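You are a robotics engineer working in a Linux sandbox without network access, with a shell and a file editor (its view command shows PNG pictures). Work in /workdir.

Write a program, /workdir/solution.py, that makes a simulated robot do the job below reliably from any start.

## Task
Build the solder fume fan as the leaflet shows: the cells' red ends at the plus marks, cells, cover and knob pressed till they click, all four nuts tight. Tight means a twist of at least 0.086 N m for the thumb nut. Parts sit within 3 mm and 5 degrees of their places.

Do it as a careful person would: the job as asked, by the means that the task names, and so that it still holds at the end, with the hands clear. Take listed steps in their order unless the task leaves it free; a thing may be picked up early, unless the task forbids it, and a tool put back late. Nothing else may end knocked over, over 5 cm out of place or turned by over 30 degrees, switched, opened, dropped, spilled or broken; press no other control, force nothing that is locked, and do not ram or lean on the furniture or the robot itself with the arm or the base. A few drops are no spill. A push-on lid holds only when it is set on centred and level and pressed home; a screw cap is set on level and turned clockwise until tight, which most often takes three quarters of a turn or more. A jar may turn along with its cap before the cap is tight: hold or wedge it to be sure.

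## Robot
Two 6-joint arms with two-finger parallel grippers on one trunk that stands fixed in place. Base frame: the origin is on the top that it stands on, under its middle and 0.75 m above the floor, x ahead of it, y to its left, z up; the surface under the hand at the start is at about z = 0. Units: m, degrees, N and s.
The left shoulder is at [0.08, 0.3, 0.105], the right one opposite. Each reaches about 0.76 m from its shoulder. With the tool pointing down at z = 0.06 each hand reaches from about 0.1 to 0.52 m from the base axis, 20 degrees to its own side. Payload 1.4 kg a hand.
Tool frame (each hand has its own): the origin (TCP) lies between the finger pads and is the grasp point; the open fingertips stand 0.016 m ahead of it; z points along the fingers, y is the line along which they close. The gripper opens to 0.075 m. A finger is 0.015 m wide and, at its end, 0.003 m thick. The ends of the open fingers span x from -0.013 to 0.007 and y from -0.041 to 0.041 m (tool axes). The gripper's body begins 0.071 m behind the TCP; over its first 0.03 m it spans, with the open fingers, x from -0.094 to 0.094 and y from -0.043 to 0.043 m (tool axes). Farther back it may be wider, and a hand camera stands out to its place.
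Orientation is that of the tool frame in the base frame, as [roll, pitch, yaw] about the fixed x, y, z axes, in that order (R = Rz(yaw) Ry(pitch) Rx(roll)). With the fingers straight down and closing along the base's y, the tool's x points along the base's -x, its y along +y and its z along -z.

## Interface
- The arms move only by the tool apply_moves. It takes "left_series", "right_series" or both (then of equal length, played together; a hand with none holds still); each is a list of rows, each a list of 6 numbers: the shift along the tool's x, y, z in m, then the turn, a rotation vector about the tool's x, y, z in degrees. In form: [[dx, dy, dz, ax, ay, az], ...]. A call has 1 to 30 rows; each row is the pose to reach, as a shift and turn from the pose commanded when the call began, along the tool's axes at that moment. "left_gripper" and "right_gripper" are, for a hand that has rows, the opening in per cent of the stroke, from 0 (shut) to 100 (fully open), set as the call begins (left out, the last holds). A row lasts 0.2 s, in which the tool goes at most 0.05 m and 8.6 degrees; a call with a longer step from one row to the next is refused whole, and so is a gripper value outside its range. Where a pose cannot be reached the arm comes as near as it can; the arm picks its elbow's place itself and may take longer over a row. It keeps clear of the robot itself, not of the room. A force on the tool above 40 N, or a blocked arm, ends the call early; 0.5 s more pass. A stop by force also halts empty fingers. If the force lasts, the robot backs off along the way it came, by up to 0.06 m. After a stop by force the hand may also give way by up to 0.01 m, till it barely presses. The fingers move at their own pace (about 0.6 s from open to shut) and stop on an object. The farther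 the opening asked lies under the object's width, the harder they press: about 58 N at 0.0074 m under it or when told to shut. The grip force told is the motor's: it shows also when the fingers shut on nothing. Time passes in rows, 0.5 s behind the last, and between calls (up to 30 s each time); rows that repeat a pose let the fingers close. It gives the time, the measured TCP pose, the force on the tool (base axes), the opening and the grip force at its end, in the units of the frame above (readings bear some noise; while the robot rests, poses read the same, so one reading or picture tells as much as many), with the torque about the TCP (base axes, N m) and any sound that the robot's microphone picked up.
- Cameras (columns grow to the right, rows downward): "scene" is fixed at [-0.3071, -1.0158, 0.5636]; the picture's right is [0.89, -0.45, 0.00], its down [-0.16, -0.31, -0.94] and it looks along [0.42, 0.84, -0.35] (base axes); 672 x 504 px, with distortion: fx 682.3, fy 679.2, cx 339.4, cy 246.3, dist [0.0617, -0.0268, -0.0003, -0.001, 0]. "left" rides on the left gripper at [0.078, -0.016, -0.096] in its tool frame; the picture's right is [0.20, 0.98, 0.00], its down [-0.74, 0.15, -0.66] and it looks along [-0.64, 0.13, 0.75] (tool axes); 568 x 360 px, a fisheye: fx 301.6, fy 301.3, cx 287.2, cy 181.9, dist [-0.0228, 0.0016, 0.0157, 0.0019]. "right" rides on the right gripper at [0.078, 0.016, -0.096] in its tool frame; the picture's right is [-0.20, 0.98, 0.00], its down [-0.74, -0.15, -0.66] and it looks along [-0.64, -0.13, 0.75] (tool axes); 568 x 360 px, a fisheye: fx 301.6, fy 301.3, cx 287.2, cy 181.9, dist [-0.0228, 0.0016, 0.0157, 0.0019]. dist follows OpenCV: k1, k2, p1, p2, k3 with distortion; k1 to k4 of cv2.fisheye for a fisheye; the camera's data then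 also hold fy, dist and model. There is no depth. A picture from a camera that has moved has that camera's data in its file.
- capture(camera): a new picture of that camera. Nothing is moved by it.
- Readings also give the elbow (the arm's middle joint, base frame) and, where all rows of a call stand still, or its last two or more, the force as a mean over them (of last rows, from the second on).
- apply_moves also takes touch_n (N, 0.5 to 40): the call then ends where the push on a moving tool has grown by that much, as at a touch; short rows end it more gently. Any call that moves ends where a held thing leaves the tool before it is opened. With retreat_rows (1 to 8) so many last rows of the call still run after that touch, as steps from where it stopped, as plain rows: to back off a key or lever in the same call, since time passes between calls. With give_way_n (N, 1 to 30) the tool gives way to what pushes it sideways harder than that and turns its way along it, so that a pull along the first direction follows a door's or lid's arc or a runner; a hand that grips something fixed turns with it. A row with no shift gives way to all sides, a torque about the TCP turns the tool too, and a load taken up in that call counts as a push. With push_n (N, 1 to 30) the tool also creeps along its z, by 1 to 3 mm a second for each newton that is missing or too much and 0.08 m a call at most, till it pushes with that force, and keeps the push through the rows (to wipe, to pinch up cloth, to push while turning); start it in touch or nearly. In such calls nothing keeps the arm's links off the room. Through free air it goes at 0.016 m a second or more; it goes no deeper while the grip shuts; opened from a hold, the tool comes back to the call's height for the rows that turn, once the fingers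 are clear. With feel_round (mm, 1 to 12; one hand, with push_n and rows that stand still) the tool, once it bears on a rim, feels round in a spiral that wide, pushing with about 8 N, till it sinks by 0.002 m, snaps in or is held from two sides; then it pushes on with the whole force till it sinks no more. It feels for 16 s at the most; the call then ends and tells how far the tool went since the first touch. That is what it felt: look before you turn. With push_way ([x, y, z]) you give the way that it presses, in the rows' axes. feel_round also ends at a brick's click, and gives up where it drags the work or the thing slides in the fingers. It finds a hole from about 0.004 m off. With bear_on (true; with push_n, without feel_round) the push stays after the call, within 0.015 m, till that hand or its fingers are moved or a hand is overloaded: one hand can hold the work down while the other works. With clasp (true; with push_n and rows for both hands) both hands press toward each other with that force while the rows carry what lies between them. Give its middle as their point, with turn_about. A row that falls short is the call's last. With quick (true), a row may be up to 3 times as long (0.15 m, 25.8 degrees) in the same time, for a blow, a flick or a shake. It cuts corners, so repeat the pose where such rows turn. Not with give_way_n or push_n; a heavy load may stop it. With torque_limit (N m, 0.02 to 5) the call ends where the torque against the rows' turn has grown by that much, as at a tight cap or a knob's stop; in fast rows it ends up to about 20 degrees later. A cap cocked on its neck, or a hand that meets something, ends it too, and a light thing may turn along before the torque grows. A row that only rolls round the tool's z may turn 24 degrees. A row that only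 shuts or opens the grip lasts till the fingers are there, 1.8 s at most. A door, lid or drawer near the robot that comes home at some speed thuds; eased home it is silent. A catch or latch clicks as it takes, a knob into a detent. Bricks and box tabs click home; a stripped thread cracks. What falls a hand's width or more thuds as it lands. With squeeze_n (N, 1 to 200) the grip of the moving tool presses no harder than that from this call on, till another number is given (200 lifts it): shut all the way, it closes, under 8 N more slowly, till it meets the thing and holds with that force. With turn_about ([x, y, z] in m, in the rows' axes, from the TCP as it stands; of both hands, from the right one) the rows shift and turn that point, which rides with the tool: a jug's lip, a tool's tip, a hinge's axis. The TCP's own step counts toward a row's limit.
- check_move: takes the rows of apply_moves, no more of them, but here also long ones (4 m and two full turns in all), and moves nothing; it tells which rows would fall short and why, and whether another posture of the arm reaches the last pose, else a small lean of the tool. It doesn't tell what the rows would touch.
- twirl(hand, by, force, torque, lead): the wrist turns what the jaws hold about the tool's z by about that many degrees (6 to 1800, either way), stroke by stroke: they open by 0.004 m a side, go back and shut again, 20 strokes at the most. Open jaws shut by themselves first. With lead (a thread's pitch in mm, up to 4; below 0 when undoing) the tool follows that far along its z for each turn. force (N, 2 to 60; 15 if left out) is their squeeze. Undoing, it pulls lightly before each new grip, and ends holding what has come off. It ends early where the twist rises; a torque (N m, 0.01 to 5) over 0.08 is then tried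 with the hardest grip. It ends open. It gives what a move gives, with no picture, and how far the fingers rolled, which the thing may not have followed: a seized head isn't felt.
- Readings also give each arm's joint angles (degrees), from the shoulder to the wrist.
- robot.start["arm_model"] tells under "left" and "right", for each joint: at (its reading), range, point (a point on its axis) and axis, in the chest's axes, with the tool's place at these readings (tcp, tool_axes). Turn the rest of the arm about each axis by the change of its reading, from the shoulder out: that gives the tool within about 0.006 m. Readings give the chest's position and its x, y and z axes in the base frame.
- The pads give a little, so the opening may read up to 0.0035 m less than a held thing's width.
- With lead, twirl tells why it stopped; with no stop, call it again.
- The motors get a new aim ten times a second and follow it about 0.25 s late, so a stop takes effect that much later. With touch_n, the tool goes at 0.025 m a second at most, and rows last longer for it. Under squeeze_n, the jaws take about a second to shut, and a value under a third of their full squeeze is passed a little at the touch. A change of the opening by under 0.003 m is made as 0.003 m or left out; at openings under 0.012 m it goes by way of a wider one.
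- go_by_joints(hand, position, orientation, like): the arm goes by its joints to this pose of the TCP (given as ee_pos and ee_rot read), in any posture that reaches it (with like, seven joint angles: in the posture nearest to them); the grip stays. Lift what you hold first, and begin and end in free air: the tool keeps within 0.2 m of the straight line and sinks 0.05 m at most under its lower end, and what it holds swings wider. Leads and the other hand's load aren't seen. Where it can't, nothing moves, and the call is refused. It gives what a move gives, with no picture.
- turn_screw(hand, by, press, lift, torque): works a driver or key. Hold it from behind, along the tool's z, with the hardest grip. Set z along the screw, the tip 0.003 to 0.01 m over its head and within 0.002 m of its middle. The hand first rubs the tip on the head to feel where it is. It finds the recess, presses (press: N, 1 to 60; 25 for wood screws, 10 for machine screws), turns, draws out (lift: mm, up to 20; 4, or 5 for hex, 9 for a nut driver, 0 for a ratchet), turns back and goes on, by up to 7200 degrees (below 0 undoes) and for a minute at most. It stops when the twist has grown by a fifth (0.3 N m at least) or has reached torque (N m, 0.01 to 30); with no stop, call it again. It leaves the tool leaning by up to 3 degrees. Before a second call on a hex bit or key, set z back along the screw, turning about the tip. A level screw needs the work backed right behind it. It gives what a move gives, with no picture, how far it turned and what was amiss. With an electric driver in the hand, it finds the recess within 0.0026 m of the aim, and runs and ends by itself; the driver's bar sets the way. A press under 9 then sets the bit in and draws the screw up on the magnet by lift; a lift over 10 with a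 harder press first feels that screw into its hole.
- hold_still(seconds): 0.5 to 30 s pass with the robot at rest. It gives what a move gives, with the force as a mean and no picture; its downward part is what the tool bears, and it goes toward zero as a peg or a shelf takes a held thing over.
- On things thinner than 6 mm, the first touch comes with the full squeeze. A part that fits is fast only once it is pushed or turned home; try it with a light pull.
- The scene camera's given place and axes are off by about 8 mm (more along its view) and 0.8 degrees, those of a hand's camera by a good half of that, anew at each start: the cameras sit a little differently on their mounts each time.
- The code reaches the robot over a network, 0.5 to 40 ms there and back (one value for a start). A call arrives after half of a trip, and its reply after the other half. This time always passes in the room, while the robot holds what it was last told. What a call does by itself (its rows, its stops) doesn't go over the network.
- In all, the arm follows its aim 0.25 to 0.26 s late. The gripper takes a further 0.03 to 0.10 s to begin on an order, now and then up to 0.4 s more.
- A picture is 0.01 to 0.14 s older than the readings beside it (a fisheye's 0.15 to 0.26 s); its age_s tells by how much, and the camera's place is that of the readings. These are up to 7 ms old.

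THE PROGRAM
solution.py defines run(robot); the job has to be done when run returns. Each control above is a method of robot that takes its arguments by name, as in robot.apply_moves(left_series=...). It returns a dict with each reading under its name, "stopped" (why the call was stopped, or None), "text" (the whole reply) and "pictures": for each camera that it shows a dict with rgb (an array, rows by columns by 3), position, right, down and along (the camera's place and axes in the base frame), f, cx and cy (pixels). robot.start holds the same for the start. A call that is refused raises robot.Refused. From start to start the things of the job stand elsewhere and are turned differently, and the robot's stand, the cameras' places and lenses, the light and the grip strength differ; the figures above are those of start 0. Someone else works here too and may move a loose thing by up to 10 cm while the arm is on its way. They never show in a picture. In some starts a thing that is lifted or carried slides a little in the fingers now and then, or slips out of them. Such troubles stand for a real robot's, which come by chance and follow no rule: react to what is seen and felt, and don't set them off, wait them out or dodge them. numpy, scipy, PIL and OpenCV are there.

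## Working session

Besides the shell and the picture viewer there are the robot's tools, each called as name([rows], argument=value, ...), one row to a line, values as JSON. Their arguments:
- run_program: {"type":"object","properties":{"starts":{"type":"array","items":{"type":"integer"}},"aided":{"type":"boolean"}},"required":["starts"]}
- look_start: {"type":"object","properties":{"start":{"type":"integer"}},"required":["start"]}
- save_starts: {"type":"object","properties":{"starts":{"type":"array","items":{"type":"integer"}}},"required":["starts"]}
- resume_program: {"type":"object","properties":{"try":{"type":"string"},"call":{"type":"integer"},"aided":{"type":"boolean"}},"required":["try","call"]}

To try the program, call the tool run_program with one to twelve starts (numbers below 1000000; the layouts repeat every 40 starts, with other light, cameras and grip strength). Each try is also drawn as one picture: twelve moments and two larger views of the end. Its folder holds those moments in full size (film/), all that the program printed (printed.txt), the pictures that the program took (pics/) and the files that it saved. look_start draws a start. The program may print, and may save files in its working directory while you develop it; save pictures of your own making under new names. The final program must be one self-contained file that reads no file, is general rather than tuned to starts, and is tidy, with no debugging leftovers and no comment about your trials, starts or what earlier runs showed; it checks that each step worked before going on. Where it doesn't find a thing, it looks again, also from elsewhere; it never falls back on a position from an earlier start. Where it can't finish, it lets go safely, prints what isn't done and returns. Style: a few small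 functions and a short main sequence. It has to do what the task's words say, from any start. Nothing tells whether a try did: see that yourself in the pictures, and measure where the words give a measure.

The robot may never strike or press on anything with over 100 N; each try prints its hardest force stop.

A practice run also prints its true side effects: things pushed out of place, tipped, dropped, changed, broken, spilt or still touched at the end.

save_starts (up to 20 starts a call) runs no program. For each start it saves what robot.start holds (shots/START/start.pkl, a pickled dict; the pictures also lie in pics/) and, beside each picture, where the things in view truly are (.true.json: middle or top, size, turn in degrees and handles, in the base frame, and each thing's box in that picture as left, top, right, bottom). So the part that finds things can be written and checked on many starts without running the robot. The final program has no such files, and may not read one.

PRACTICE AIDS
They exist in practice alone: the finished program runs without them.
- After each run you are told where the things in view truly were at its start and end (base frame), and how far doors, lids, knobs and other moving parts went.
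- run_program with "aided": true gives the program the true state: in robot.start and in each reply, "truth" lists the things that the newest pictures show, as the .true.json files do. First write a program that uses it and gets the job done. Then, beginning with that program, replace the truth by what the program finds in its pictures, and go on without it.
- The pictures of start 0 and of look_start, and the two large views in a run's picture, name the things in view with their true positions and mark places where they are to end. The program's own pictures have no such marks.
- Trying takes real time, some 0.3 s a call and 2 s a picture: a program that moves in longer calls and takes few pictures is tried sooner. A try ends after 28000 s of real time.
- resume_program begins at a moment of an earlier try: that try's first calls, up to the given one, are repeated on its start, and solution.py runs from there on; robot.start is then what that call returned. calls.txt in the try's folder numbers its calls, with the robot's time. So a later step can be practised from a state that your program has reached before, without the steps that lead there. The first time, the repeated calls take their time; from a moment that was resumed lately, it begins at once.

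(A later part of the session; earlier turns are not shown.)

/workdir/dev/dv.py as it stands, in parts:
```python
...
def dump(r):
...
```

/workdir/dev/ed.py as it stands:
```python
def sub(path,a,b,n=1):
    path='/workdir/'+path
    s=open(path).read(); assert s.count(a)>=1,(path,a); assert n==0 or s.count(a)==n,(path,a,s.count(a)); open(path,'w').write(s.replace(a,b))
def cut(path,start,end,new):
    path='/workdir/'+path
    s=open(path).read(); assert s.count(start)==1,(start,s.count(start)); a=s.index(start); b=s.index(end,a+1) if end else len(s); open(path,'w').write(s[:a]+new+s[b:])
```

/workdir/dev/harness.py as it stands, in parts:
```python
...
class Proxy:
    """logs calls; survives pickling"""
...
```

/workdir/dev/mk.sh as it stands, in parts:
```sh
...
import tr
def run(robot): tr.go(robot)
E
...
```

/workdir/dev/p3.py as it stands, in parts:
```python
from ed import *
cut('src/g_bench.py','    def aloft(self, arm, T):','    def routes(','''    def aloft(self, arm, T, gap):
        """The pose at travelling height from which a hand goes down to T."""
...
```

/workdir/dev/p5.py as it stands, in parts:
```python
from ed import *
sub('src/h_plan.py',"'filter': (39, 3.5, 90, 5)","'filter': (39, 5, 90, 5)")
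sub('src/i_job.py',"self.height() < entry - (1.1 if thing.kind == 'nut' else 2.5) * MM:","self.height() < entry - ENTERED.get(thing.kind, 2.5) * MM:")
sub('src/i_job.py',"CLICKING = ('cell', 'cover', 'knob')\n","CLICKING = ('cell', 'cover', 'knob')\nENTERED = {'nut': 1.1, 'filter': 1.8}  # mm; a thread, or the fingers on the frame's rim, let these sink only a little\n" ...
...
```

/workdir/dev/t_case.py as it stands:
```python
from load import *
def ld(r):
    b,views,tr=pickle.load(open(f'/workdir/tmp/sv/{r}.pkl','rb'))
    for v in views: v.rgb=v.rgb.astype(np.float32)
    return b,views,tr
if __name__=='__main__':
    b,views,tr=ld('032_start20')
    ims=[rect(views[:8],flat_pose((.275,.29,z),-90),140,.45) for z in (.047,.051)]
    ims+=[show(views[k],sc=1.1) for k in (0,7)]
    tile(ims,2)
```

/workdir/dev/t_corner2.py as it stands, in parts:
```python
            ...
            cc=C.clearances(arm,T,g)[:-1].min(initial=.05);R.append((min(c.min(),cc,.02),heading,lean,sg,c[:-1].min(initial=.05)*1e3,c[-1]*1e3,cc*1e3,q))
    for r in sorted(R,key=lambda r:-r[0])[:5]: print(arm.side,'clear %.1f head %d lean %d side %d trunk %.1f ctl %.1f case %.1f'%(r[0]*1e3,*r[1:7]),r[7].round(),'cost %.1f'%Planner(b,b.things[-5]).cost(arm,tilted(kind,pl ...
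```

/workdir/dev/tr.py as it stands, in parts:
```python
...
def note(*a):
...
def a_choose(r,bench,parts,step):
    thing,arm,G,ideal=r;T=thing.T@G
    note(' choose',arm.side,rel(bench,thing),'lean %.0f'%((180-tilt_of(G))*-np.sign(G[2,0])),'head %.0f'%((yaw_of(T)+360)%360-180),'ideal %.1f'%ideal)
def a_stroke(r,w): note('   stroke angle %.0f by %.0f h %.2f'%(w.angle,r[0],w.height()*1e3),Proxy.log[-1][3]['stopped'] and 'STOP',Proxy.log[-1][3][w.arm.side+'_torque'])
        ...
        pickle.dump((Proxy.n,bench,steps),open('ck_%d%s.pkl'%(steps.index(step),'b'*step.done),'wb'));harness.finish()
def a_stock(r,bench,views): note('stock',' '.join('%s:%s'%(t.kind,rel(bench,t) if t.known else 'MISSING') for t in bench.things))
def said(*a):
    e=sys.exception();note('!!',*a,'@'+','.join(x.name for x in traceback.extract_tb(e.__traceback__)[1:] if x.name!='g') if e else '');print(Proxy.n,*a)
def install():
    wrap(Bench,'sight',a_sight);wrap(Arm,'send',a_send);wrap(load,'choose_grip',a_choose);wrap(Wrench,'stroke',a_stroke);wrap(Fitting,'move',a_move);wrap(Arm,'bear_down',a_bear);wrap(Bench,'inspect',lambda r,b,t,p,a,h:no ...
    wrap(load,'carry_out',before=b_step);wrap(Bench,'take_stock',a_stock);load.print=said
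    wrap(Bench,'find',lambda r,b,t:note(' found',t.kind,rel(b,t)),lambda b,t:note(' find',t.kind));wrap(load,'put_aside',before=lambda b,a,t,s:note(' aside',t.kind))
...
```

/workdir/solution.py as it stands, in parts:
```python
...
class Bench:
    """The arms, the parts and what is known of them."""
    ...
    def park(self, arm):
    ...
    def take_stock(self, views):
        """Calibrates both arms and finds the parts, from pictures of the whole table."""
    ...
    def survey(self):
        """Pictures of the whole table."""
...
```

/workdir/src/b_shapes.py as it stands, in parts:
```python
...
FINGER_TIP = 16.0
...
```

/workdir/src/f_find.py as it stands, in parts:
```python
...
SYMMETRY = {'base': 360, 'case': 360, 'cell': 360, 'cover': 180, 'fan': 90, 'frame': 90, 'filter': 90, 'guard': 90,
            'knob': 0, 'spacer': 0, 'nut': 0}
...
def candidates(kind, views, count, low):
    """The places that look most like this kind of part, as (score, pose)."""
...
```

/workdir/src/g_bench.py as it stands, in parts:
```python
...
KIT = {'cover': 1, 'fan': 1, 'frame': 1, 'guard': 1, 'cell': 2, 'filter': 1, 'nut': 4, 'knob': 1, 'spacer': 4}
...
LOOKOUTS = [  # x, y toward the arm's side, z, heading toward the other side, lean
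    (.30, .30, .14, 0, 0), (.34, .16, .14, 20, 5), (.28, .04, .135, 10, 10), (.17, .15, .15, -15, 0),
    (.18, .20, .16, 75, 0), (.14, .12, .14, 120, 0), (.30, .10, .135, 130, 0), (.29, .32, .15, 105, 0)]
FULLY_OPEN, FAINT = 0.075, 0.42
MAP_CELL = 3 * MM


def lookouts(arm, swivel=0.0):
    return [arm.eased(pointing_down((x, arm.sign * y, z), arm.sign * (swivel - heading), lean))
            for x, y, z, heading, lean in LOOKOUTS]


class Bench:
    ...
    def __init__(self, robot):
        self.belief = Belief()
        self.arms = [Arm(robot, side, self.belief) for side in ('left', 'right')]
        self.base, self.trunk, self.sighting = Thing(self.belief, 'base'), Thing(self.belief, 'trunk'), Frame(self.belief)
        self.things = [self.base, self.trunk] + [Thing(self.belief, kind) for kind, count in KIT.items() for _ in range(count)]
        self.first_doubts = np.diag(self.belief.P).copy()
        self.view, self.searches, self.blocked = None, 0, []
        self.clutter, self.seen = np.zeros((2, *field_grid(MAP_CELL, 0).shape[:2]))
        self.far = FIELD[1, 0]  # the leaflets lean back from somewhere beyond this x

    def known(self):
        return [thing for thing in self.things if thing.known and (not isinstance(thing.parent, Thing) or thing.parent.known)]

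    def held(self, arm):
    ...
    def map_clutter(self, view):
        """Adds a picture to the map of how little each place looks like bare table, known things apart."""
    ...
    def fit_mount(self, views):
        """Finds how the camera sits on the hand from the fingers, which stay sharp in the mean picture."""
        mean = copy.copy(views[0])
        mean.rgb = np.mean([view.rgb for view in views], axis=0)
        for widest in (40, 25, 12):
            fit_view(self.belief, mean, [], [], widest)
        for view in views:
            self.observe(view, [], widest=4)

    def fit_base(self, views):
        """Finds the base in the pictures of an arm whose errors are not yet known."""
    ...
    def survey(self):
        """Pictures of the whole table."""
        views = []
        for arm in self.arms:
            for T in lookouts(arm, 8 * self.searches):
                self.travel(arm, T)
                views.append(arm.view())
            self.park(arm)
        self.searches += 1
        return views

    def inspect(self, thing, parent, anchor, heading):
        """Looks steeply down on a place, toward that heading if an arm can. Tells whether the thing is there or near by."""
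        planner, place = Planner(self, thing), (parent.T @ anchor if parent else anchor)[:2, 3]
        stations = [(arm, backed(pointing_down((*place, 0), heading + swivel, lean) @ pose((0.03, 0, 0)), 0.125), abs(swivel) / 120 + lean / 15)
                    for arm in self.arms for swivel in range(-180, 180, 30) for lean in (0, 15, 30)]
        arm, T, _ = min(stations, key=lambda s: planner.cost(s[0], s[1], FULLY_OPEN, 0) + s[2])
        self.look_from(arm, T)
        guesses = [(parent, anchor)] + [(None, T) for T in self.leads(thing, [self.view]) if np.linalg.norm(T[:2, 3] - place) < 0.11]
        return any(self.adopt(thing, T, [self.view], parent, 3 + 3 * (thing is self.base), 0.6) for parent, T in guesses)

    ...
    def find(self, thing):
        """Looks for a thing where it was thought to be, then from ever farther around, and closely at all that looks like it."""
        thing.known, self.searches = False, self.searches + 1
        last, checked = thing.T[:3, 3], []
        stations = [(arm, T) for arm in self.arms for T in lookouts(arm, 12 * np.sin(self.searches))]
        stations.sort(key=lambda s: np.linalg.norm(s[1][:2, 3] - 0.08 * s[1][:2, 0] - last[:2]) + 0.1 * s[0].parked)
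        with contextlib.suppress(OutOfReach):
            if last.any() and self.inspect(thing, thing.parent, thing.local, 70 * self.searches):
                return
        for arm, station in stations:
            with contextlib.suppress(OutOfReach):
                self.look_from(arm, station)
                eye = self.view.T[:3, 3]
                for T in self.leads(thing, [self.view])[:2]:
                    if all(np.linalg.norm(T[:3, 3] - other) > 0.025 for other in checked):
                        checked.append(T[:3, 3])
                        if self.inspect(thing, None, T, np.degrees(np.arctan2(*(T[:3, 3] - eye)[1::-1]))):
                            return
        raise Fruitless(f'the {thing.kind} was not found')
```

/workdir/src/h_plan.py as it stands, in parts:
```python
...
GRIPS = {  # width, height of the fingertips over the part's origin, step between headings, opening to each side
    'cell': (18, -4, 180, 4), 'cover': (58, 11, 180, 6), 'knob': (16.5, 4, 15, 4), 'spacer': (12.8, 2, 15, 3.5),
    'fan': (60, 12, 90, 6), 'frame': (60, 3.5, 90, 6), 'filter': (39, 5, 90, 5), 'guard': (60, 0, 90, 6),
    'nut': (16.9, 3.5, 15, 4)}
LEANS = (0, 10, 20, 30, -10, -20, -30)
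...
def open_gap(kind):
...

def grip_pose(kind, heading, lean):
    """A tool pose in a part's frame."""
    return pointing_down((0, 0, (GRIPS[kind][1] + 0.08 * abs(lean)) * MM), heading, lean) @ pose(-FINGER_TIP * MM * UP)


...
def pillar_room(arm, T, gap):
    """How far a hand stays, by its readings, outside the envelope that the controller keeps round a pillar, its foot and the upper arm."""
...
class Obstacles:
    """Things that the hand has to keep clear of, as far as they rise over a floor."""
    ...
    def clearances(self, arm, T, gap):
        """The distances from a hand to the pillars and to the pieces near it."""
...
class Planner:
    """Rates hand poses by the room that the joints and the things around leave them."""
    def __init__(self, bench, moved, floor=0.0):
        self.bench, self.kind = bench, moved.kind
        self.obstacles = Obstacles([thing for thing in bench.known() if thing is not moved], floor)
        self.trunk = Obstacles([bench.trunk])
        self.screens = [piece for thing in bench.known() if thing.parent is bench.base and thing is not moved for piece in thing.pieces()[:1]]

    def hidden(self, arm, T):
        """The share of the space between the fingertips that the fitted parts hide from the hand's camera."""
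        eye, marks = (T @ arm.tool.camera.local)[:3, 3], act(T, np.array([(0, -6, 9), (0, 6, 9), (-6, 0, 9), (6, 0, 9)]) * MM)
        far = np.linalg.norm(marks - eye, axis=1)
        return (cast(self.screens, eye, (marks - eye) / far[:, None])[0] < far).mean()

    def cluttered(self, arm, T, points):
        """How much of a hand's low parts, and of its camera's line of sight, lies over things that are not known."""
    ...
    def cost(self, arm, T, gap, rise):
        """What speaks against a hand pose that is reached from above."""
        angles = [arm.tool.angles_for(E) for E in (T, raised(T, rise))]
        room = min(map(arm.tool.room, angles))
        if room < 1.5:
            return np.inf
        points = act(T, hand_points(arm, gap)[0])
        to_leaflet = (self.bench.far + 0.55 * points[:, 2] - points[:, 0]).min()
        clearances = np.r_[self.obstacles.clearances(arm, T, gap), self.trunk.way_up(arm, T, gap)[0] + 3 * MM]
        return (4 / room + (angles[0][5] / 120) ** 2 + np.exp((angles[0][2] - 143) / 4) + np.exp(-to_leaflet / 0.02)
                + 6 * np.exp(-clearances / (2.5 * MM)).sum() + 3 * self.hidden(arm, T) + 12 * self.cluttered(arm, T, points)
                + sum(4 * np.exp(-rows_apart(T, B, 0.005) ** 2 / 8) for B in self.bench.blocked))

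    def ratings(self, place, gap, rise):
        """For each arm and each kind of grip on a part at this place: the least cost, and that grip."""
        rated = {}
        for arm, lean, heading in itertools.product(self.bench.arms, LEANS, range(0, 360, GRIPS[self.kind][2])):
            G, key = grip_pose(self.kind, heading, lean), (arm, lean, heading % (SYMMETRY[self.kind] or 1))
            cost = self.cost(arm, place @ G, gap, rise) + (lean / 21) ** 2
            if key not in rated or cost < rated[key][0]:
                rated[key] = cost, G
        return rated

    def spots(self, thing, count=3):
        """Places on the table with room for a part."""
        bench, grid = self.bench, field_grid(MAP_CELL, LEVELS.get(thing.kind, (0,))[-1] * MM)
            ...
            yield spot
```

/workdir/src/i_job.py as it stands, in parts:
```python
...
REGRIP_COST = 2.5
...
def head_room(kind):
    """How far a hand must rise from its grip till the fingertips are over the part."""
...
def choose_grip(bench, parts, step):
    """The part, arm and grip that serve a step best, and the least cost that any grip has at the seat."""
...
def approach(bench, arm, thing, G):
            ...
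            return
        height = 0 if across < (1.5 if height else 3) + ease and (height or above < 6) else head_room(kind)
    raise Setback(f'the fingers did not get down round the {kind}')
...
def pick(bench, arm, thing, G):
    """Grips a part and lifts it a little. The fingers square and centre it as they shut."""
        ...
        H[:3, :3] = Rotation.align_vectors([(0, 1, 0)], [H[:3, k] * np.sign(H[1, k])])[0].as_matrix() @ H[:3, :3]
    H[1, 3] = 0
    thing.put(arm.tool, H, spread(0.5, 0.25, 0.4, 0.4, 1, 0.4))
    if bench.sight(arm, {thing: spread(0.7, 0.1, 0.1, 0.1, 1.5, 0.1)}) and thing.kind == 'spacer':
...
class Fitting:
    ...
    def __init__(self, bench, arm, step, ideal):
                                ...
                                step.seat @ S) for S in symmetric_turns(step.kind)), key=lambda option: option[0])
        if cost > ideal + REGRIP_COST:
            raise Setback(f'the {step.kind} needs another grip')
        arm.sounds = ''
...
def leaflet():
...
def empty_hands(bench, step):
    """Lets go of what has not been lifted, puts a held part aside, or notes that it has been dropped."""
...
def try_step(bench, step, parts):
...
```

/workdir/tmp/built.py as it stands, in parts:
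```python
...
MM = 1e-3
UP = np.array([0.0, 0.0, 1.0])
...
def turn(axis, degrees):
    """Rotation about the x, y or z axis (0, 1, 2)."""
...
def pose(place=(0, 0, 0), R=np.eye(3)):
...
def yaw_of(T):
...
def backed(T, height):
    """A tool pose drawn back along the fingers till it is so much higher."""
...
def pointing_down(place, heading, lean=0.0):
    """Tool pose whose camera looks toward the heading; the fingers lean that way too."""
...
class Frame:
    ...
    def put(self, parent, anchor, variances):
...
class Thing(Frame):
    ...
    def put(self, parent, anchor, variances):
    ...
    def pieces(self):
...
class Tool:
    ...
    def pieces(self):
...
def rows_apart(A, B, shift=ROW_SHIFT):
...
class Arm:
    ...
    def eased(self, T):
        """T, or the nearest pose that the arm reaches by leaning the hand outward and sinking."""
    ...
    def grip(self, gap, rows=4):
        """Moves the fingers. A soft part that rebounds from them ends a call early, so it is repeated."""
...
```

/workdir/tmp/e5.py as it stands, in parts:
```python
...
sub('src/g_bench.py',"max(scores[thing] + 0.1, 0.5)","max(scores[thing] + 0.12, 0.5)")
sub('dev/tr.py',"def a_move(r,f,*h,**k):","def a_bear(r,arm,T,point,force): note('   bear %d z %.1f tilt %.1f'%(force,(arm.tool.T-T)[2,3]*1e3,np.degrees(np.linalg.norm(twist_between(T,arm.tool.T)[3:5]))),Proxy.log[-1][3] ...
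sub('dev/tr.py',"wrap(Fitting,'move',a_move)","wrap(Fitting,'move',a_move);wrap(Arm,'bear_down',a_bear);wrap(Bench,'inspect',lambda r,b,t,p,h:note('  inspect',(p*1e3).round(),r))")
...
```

View /workdir/tmp/a.png

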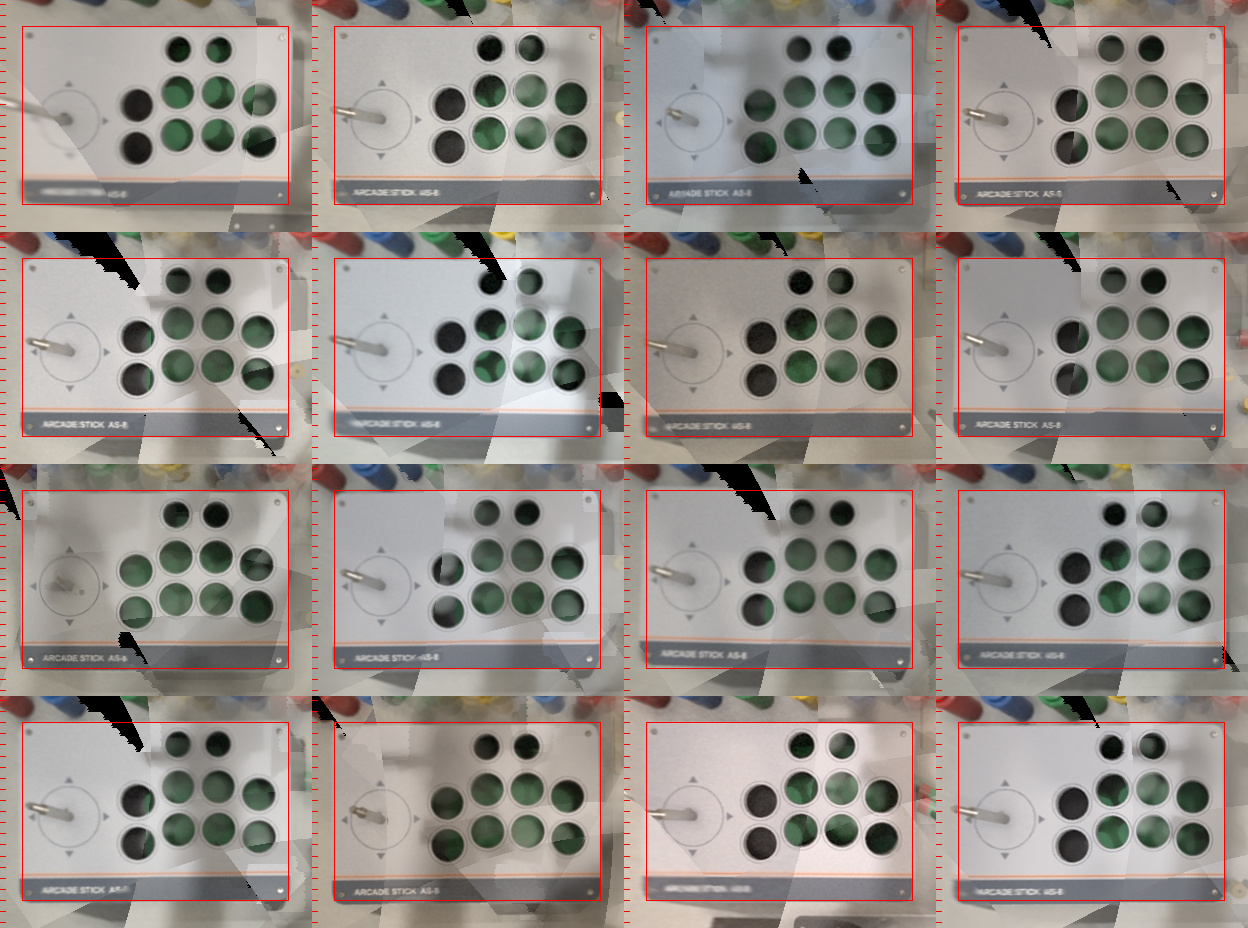

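```bash
cd /workdir/dev; python - <<'E'
from ed import *
sub('src/g_bench.py',"""        self.things = [self.base, self.trunk] + [Thing(self.belief, kind) for kind, count in KIT.items() for _ in range(count)]
""","""        self.things = [self.base, self.trunk] + [Thing(self.belief, kind) for kind, count in KIT.items() for _ in range(count)]
        self.case = Thing(self.belief, 'case')
""")
sub('src/g_bench.py',"""        return [thing for thing in self.things if thing.known and (not isinstance(thing.parent, Thing) or thing.parent.known)]
""","""        return [thing for thing in (*self.things, self.case)
                if thing.known and (not isinstance(thing.parent, Thing) or thing.parent.known)]
""")
sub('src/g_bench.py',"""        for view in views:
            self.map_clutter(view)

""","""        score, T = candidates('case', views, 1, 0)[0]
        if score > 0.33:
            self.case.put(None, T, np.zeros(6))
        for view in views:
            self.map_clutter(view)

""")
sub('src/g_bench.py',"""FULLY_OPEN, FAINT = 0.075, 0.42
""","""FAR_LOOKOUTS = [(-.09, .17, .13, -95, 10), (-.09, .31, .14, -80, 0)]  # behind bulky things; x counts from the leaflets
FULLY_OPEN, FAINT = 0.075, 0.42
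""")
sub('src/g_bench.py',"""def lookouts(arm, swivel=0.0):
    return [arm.eased(pointing_down((x, arm.sign * y, z), arm.sign * (swivel - heading), lean))
            for x, y, z, heading, lean in LOOKOUTS]
""","""def lookouts(arm, table, swivel=0.0, origin=0.0):
    return [arm.eased(pointing_down((origin + x, arm.sign * y, z), arm.sign * (swivel - heading), lean))
            for x, y, z, heading, lean in table]
""")
sub('src/g_bench.py',"""            for T in lookouts(arm, 8 * self.searches):
""","""            for T in lookouts(arm, LOOKOUTS):
""")
sub('src/g_bench.py',"""        self.searches += 1
        return views
""","""        return views
""")
sub('src/g_bench.py',"""        stations = [(arm, T) for arm in self.arms for T in lookouts(arm, 12 * np.sin(self.searches))]
""","""        stations = [(arm, T) for arm in self.arms for table, origin in ((LOOKOUTS, 0), (FAR_LOOKOUTS, self.far))
                    for T in lookouts(arm, table, 12 * np.sin(self.searches), origin)]
""")
sub('src/h_plan.py',"""        self.screens = [piece for thing in bench.known() if thing.parent is bench.base and thing is not moved for piece in thing.pieces()[:1]]
""","""        self.screens = [thing.pieces()[0] for thing in bench.known()
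                        if thing is bench.case or thing.parent is bench.base and thing is not moved]
""")
sub('src/h_plan.py',"that the fitted parts hide","that the case or the fitted parts hide")
sub('src/h_plan.py',"""        return (4 / room + (angles[0][5] / 120) ** 2 + np.exp((angles[0][2] - 143) / 4) + np.exp(-to_leaflet / 0.02)
                + 6 * np.exp(-clearances / (2.5 * MM)).sum() + 3 * self.hidden(arm, T) + 12 * self.cluttered(arm, T, points)
                + sum(4 * np.exp(-rows_apart(T, B, 0.005) ** 2 / 8) for B in self.bench.blocked))
""","""        cost = (4 / room + (angles[0][5] / 120) ** 2 + np.exp((angles[0][2] - 143) / 4) + np.exp(-to_leaflet / 0.02)
                + 6 * np.exp(-clearances / (2.5 * MM)).sum() + 3 * self.hidden(arm, T) + 12 * self.cluttered(arm, T, points))
        return cost + (cost + 4) * sum(np.exp(-rows_apart(T, B, 0.005) ** 2 / 8) for B in self.bench.blocked)
""")
E
grep -n "searches" ../src/*.py; cat t_dry.py | head -60
```

```text
../src/g_bench.py:28:        self.view, self.searches, self.blocked = None, 0, []
../src/g_bench.py:252:        thing.known, self.searches = False, self.searches + 1
../src/g_bench.py:255:                    for T in lookouts(arm, table, 12 * np.sin(self.searches), origin)]
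../src/g_bench.py:258:            if last.any() and self.inspect(thing, thing.parent, thing.local, 70 * self.searches):
"""kinematic dry run: no pictures, perfect arm"""
import load
from load import *
import traceback;VERB=os.environ.get('V')
class Dry:
    Refused=KeyError
    def __init__(s):
        s.start=dict(FakeRobot.start);s.r=dict(s.start);s.T={k:read_pose(s.r,k) for k in PIL};s.t=0;s.n=0;s.b=None;s.kind=None;s.minroom=1;s.tight=set();s.pics=0
    def apply_moves(s,**kw):
        side='left' if 'left_series' in kw else 'right';rows=np.array(kw[side+'_series']);k=3 if kw.get('quick') else 1;assert 1<=len(rows)<=30
        P=[pose()]+[pose(r[:3],Rotation.from_rotvec(r[3:],degrees=True).as_matrix()) for r in rows]
        for A,B in zip(P,P[1:]):
            t=twist_between(A,B)
            assert np.linalg.norm(t[:3])<=.05*k and np.degrees(np.linalg.norm(t[3:]))<=8.6*k,('step',t)
        arm=s.b.arms[side=='right']
        for B in P[1:]:
            q=arm_angles(inverse(arm.pillar)@s.T[side]@B);assert arm.tool.room(q)>-3,q
            T=arm.tool.pose_at(q)
            if T[0,3]<.24:
                c=Obstacles([s.b.trunk]).clearances(arm,T,round(min(kw.get(side+'_gripper',arm.tool.gap/.00075)*.00075,.075),3));s.minroom=min(s.minroom,c.min())
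                if c.min()<0 and VERB: print(s.kind,side,[f.name for f in traceback.extract_stack()[-7:-2]],T[:3,3]*1e3,q,c*1e3)
        stop=False
        if 'torque_limit' in kw and s.step.part.parent is s.b.base:
            s.strokes.append(np.abs(rows[-1,3:]).max());stop=s.step.part in s.tight or sum(s.strokes)>2300
            if stop: s.tight.add(s.step.part);P=P[:1]
        s.T[side]=s.T[side]@P[-1];s.t+=.2*len(rows)+.5;s.n+=1
        r=s.r;r[side+'_ee_pos']=s.T[side][:3,3];r[side+'_ee_rot']=Rotation.from_matrix(s.T[side][:3,:3]).as_euler('xyz',degrees=True)
        if side+'_gripper' in kw:
            g=kw[side+'_gripper']*.00075;w=(GRIPS[s.kind][0]-1.2)*MM if s.kind else 0
            r[side+'_finger_gap']=max(g,w);r[side+'_grasp_force']=10*(g<w)
        r['stopped']=None;r['heard']='snap'
        if stop: r['stopped']='torque'
        return r
def one(s):
    r=Dry();b=Bench(r);r.b=b;out=[];t0=time.process_time()
    b.trunk.put(None,pose(),np.zeros(6))
    for t in truth_of(s):
        th=[x for x in b.things if x.kind==kind_of(t) and not x.known]
        if th: th[0].put(None,true_pose(t),np.zeros(6))
    for k,t in enumerate(b.things):
        if not t.known: t.put(None,flat_pose((*next(Planner(b,t).spots(t))[:2],LEVELS.get(t.kind,(0,))[-1]*MM)),np.zeros(6))
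    b.far=max(act(T,so.points)[:,0].max() for t in b.known() for so,T in t.pieces())
    def sight(arm,d): r.pics+=1;return []
    b.sight=sight;steps=leaflet();log=[]
    load.print=lambda m:log.append(m+'@'+','.join(x.name for x in traceback.extract_tb(sys.exception().__traceback__)[2:]))
    cg=load.choose_grip
    def choose(bench,parts,step):
        thing,arm,G,ideal=o=cg(bench,parts,step);c=Planner(bench,thing).cost(arm,thing.T@G,open_gap(thing.kind),head_room(thing.kind))
        out.append('%s%s%d %.0f/%.0f'%(step.kind[:2],arm.side[0].upper(),round((180-tilt_of(G))/10*-np.sign(G[2,0])),c,ideal)) if c>2.5 or ideal>2.5 or tilt_of(G)<165 else 0;return o
    load.choose_grip=choose
    ff=load.Fitting.finish
    def fin(self):
        if self.thing.kind=='nut': self.move(3.4*MM);self.height=lambda:3.4*MM
        ff(self)
    load.Fitting.finish=fin
    try:
        for st in steps+steps[-4:]:
            r.kind=st.kind;r.step=st;r.strokes=[];carry_out(b,st,steps)
            if len(r.strokes)>1: out.append('[%d]'%r.strokes[0])
    except Setback as e: log.append('GIVE UP '+str(e))
```

```bash
cd /workdir/dev; python - <<'E'
from ed import *
sub('src/g_bench.py','''    def inspect(self, thing, parent, anchor, heading):
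        """Looks steeply down on a place, toward that heading if an arm can. Tells whether the thing is there or near by."""
''','''    def inspect(self, thing, parent, anchor, heading, slant=0):
        """Looks closely at a place, with that heading and slant if an arm can. Tells whether the thing is there or near by."""
''')
sub('src/g_bench.py','''        stations = [(arm, backed(pointing_down((*place, 0), heading + swivel, lean) @ pose((0.03, 0, 0)), 0.125), abs(swivel) / 120 + lean / 15)
                    for arm in self.arms for swivel in range(-180, 180, 30) for lean in (0, 15, 30)]
''','''        stations = [(arm, backed(pointing_down((*place, 0), heading + swivel, lean) @ pose((0.03, 0, 0)), 0.125),
                     abs(swivel) / 120 + abs(lean - slant) / 15)
                    for arm in self.arms for swivel in range(-180, 180, 30) for lean in (0, 15, 30)]
''')
sub('src/g_bench.py','''                        if self.inspect(thing, None, T, np.degrees(np.arctan2(*(T[:3, 3] - eye)[1::-1]))):
''','''                        heading = np.degrees(np.arctan2(*(T[:3, 3] - eye)[1::-1]))
                        if self.inspect(thing, None, T, heading, 0 if self.searches % 2 else 30):
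''')
sub('src/i_job.py','''        height = 0 if across <''','''        if height and above > height / MM + 9:
            break
        height = 0 if across <''')
sub('dev/tr.py',"lambda r,b,t,p,a,h:note('  inspect',(a[:3,3]*1e3).round(),r))","lambda r,b,t,p,a,h,s=0:note('  inspect',(a[:3,3]*1e3).round(),'h%.0f s%d'%(h,s),r))")
sub('dev/tr.py',"for t in bench.things))\ndef said","for t in (*bench.things,bench.case)))\ndef said")
E
cat > t_hard.py <<'E'
"""offline: best grips with the case known"""
from t_case import *
for r in sys.argv[1:]:
    b,views,tr=ld(r);b.case=Thing(b.belief,'case');b.case.put(None,candidates('case',views,1,0)[0][1],np.zeros(6));b.clutter*=0;b.seen*=0
    for v in views: b.map_clutter(v)
    for t in b.things[2:]:
        if not t.known: print('missing',t.kind);continue
        R=sorted(Planner(b,t).ratings(t.T,open_gap(t.kind),head_room(t.kind)).items(),key=lambda i:i[1][0])
        if R[0][1][0]>2.5:
            print(r,t.kind,(t.T[:2,3]*1e3).round())
            for (arm,lean,_),(c,G) in R[:3]:
                T=t.T@G;print('    %s lean %d head %.0f cost %.1f'%(arm.side,lean,(yaw_of(T)+360)%360-180,c),'case %.1f'%(1e3*Obstacles([b.case]).clearances(arm,T,open_gap(t.kind))[:-1].min(initial=.05)),'trunk',(1e3*np.sort(Obstacles([b.trunk]).clearances(arm,T,open_gap(t.kind))[:-1])[:2]).round(1),'ctl %.1f'%(1e3*pillar_room(arm,T,open_gap(t.kind))))
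E
python t_hard.py $(ls ../tmp/sv | sed 's/.pkl//' | head -8) > ../tmp/h1.txt & python t_hard.py $(ls ../tmp/sv | sed 's/.pkl//' | tail -8) > ../tmp/h2.txt; wait; cat ../tmp/h1.txt ../tmp/h2.txt
```

```text
031_start10 filter [ -8. 167.]
    left lean 0 head -102 cost 6.0 case 50.0 trunk [0.9 4.3] ctl 37.7
    left lean -10 head -102 cost 11.9 case 50.0 trunk [-1.   5.1] ctl 52.6
    right lean 10 head 78 cost 14.3 case 50.0 trunk [1.9 3.1] ctl -2.9
031_start10 nut [ 92. 192.]
    left lean -10 head -45 cost 2.8 case 50.0 trunk [9.1 9.8] ctl 17.4
    left lean 0 head -30 cost 4.4 case 50.0 trunk [ 8.9 10.5] ctl 7.1
    left lean -20 head -75 cost 4.6 case 50.0 trunk [5.5 6.8] ctl 15.2
031_start15 spacer [ 129. -292.]
    right lean -30 head -45 cost 6.3 case 50.0 trunk [6.6 6.8] ctl 1.5
    right lean -20 head -30 cost 76.8 case 50.0 trunk [-6.  5.] ctl -1.0
    right lean -10 head -45 cost 1083.3 case 50.0 trunk [-11.7   0.4] ctl -11.3
missing spacer
031_start37 frame [489.  35.]
    left lean 20 head -11 cost 2.6 case 50.0 trunk [] ctl 179.0
    left lean 0 head 79 cost 3.0 case 50.0 trunk [] ctl 276.9
    right lean 30 head 79 cost 3.3 case 50.0 trunk [] ctl 207.3
031_start37 nut [115. 221.]
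    left lean -30 head -1 cost 7.3 case 21.0 trunk [4.6 8.5] ctl 1.1
    left lean -20 head -1 cost 8.4 case 20.9 trunk [5.8 6.8] ctl -1.2
    left lean -10 head -1 cost 14.2 case 21.9 trunk [5.  5.9] ctl -2.9
032_start23 nut [121. 323.]
    left lean -20 head 75 cost 52.5 case -2.8 trunk [3.2 7.1] ctl -5.8
    left lean -10 head 75 cost 57.7 case 3.6 trunk [1.2 2.8] ctl -6.8
    left lean -30 head 75 cost 282.5 case -9.2 trunk [ 3.1 12.4] ctl -6.4
```

```bash
cd /workdir/dev; python - <<'E'
from ed import *
sub('src/h_plan.py','''def grip_pose(kind, heading, lean):
    """A tool pose in a part's frame."""
    return pointing_down((0, 0, (GRIPS[kind][1] + 0.08 * abs(lean)) * MM), heading, lean) @ pose(-FINGER_TIP * MM * UP)
''','''def grip_pose(kind, heading, lean, tilt=0):
    """A tool pose in a part's frame. With a tilt, one fingertip is lower than the other."""
    tips = pose((GRIPS[kind][1] + 0.08 * abs(lean) + 0.08 * abs(tilt)) * MM * UP, turn(2, heading) @ turn(0, tilt))
    return tips @ pointing_down((0, 0, 0), 0, lean) @ pose(-FINGER_TIP * MM * UP)
''')
sub('src/h_plan.py','''    def ratings(self, place, gap, rise):
        """For each arm and each kind of grip on a part at this place: the least cost, and that grip."""
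        rated = {}
        for arm, lean, heading in itertools.product(self.bench.arms, LEANS, range(0, 360, GRIPS[self.kind][2])):
            G, key = grip_pose(self.kind, heading, lean), (arm, lean, heading % (SYMMETRY[self.kind] or 1))
            cost = self.cost(arm, place @ G, gap, rise) + (lean / 21) ** 2
            if key not in rated or cost < rated[key][0]:
                rated[key] = cost, G
        return rated
''','''    def ratings(self, place, gap, rise, tilts=(0,)):
        """For each arm and each kind of grip on a part at this place: the least cost, and that grip."""
        rated = {}
        for arm, lean, tilt, heading in itertools.product(self.bench.arms, LEANS, tilts, range(0, 360, GRIPS[self.kind][2])):
            G, key = grip_pose(self.kind, heading, lean, tilt), (arm, lean, heading % (SYMMETRY[self.kind] or 1))
            cost = self.cost(arm, place @ G, gap, rise) + (lean / 21) ** 2 + 0.6 * abs(tilt)
            if key not in rated or cost < rated[key][0]:
                rated[key] = cost, G
        return rated
''')
sub('dev/t_hard.py',"head_room(t.kind)).items()","head_room(t.kind),(0,) if SYMMETRY[t.kind] or t.T[0,3]>.16 else (0,8,-8,16,-16)).items()")
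sub('dev/t_hard.py',"head %.0f cost %.1f'%(arm.side,lean,(yaw_of(T)+360)%360-180,c)","head %.0f tilt %.0f cost %.1f'%(arm.side,lean,(yaw_of(T)+360)%360-180,np.degrees(np.arcsin(T[2,1])),c)")
E
python t_hard.py 031_start15 031_start37 031_start10 > ../tmp/h1.txt & python t_hard.py 032_start23 > ../tmp/h2.txt; wait; cat ../tmp/h1.txt ../tmp/h2.txt
```

```text
031_start15 spacer [ 129. -292.]
    right lean -30 head -45 tilt 0 cost 6.3 case 50.0 trunk [6.6 6.8] ctl 1.5
    right lean -20 head -33 tilt -8 cost 10.3 case 50.0 trunk [4.1 7.7] ctl 2.6
    right lean -10 head -33 tilt -16 cost 15.2 case 50.0 trunk [7.7 8. ] ctl 0.8
031_start37 frame [489.  35.]
    left lean 20 head -11 tilt -0 cost 2.6 case 50.0 trunk [] ctl 179.0
    left lean 0 head 79 tilt -0 cost 3.0 case 50.0 trunk [] ctl 276.9
    right lean 30 head 79 tilt -0 cost 3.3 case 50.0 trunk [] ctl 207.3
031_start37 nut [115. 221.]
    left lean -30 head -1 tilt -0 cost 7.3 case 21.0 trunk [4.6 8.5] ctl 1.1
    left lean -20 head -1 tilt -0 cost 8.4 case 20.9 trunk [5.8 6.8] ctl -1.2
    left lean -10 head -1 tilt -0 cost 14.2 case 21.9 trunk [5.  5.9] ctl -2.9
031_start10 filter [ -8. 167.]
    left lean 0 head -102 tilt 0 cost 6.0 case 50.0 trunk [0.9 4.3] ctl 37.7
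    left lean -10 head -102 tilt 0 cost 11.9 case 50.0 trunk [-1.   5.1] ctl 52.6
    right lean 10 head 78 tilt -0 cost 14.3 case 50.0 trunk [1.9 3.1] ctl -2.9
031_start10 nut [ 92. 192.]
    left lean -10 head -45 tilt 0 cost 2.8 case 50.0 trunk [9.1 9.8] ctl 17.4
    left lean 0 head -30 tilt 0 cost 4.4 case 50.0 trunk [ 8.9 10.5] ctl 7.1
    left lean -20 head -75 tilt 0 cost 4.6 case 50.0 trunk [5.5 6.8] ctl 15.2
032_start23 nut [121. 323.]
    left lean -20 head 96 tilt 16 cost 22.7 case 6.1 trunk [ 3.4 14.4] ctl -2.7
    left lean -10 head 93 tilt 16 cost 24.5 case 5.6 trunk [ 8.4 14.6] ctl -3.3
    left lean 0 head 45 tilt 16 cost 28.2 case -0.5 trunk [ 5.2 10.6] ctl -1.2
```

```bash
cd /workdir/dev; python - <<'E'
from ed import *
cut('src/h_plan.py','    def ratings(self','    def spots(','''    def ratings(self, place, gap, rise):
        """For each arm and each kind of grip on a part at this place: the least cost, and that grip."""
        rated = {}
        for tilt in (0, 10, -10, 20, -20):
            for arm, lean, heading in itertools.product(self.bench.arms, LEANS, range(0, 360, GRIPS[self.kind][2])):
                G, key = grip_pose(self.kind, heading, lean, tilt), (arm, lean, heading % (SYMMETRY[self.kind] or 1))
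                cost = self.cost(arm, place @ G, gap, rise) + (lean / 21) ** 2 + 0.5 * abs(tilt)
                if key not in rated or cost < rated[key][0]:
                    rated[key] = cost, G
            if SYMMETRY[self.kind] or place[2, 3] > 0.01 or min(cost for cost, _ in rated.values()) < 10:
                break  # only a round part in a tight corner of the table is worth a tilt
        return rated

''')
sub('dev/t_hard.py',"head_room(t.kind),(0,) if SYMMETRY[t.kind] or t.T[0,3]>.16 else (0,8,-8,16,-16)).items()","head_room(t.kind)).items()")
sub('src/i_job.py',"    H[1, 3] = 0\n","    H[1, 3] = -H[1, 2] * 6 * MM\n")
sub('src/i_job.py',"        if cost > ideal + REGRIP_COST:\n","        if cost > ideal + REGRIP_COST or abs(grip[2, 1]) > 0.1:\n")
sub('dev/tr.py',"'ideal %.1f'%ideal)","'tilt %.0f'%np.degrees(np.arcsin(G[2,1]))*int(abs(G[2,1])>.01),'cost %.1f'%Planner(bench,thing).cost(arm,T,open_gap(thing.kind),head_room(thing.kind)),'ideal %.1f'%ideal)")
E
python t_hard.py 032_start23
cat > fetch.py <<'E'
"""dev main: fetches the hardest parts and puts them aside"""
import load,tr
from load import *
def main(robot):
    bench,steps=Bench(robot),leaflet();bench.take_stock(bench.survey())
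    def hardness(t): return 1e3 if not t.known else min(c for c,_ in Planner(bench,t).ratings(t.T,open_gap(t.kind),head_room(t.kind)).values())
    ranked=sorted([(hardness(t),k) for k,t in enumerate(bench.things) if k>1],reverse=True);tr.note('hard',[(round(h,1),bench.things[k].kind) for h,k in ranked[:4]])
    class Lifted(Exception): pass
    def mount(bench,step,parts):
        step.part,arm,G,ideal=load.choose_grip(bench,parts,step);load.pick(bench,arm,step.part,G);raise Lifted
    load.mount=mount
    for h,k in [r for r in ranked[:3] if r[0]>2.5] or ranked[:1]:
        t=bench.things[k];step=[s for s in steps if s.kind==t.kind][0];patience=12;tr.note('FETCH',t.kind);pickle.dump((tr.Proxy.n,bench,steps),open('ck_f%d.pkl'%k,'wb'))
        while patience>0:
            try: load.try_step(bench,step,[t])
            except Setback as s: load.print(f'Setback: {s}.');patience-=s.cost
            except Lifted: print('fetched',t.kind,round(h,1));break
        else: print('FAILED',t.kind)
        with contextlib.suppress(Setback): load.empty_hands(bench,step)
        step.part=None
    for arm in bench.arms: bench.park(arm)
E
cd ..; dev/mk.sh; sed -i 's/^import tr$/import tr,fetch/; s/tr.go(robot)/tr.go(robot,fetch.main)/' solution.py; cat solution.py
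```

```text
032_start23 nut [121. 323.]
    left lean -10 head 93 tilt 20 cost 17.7 case 2.3 trunk [11.1 14. ] ctl 0.4
    left lean -20 head 97 tilt 20 cost 18.1 case 2.2 trunk [ 6.5 13.9] ctl 0.2
    left lean 20 head -68 tilt -20 cost 22.0 case 9.1 trunk [ 9.7 11.4] ctl -2.2
/workdir/tmp/snap_26214956
import sys,os; sys.path.insert(0,'/workdir/dev'); os.environ['SRC']='/workdir/tmp/snap_26214956'
import tr,fetch
def run(robot): tr.go(robot,fetch.main)
```

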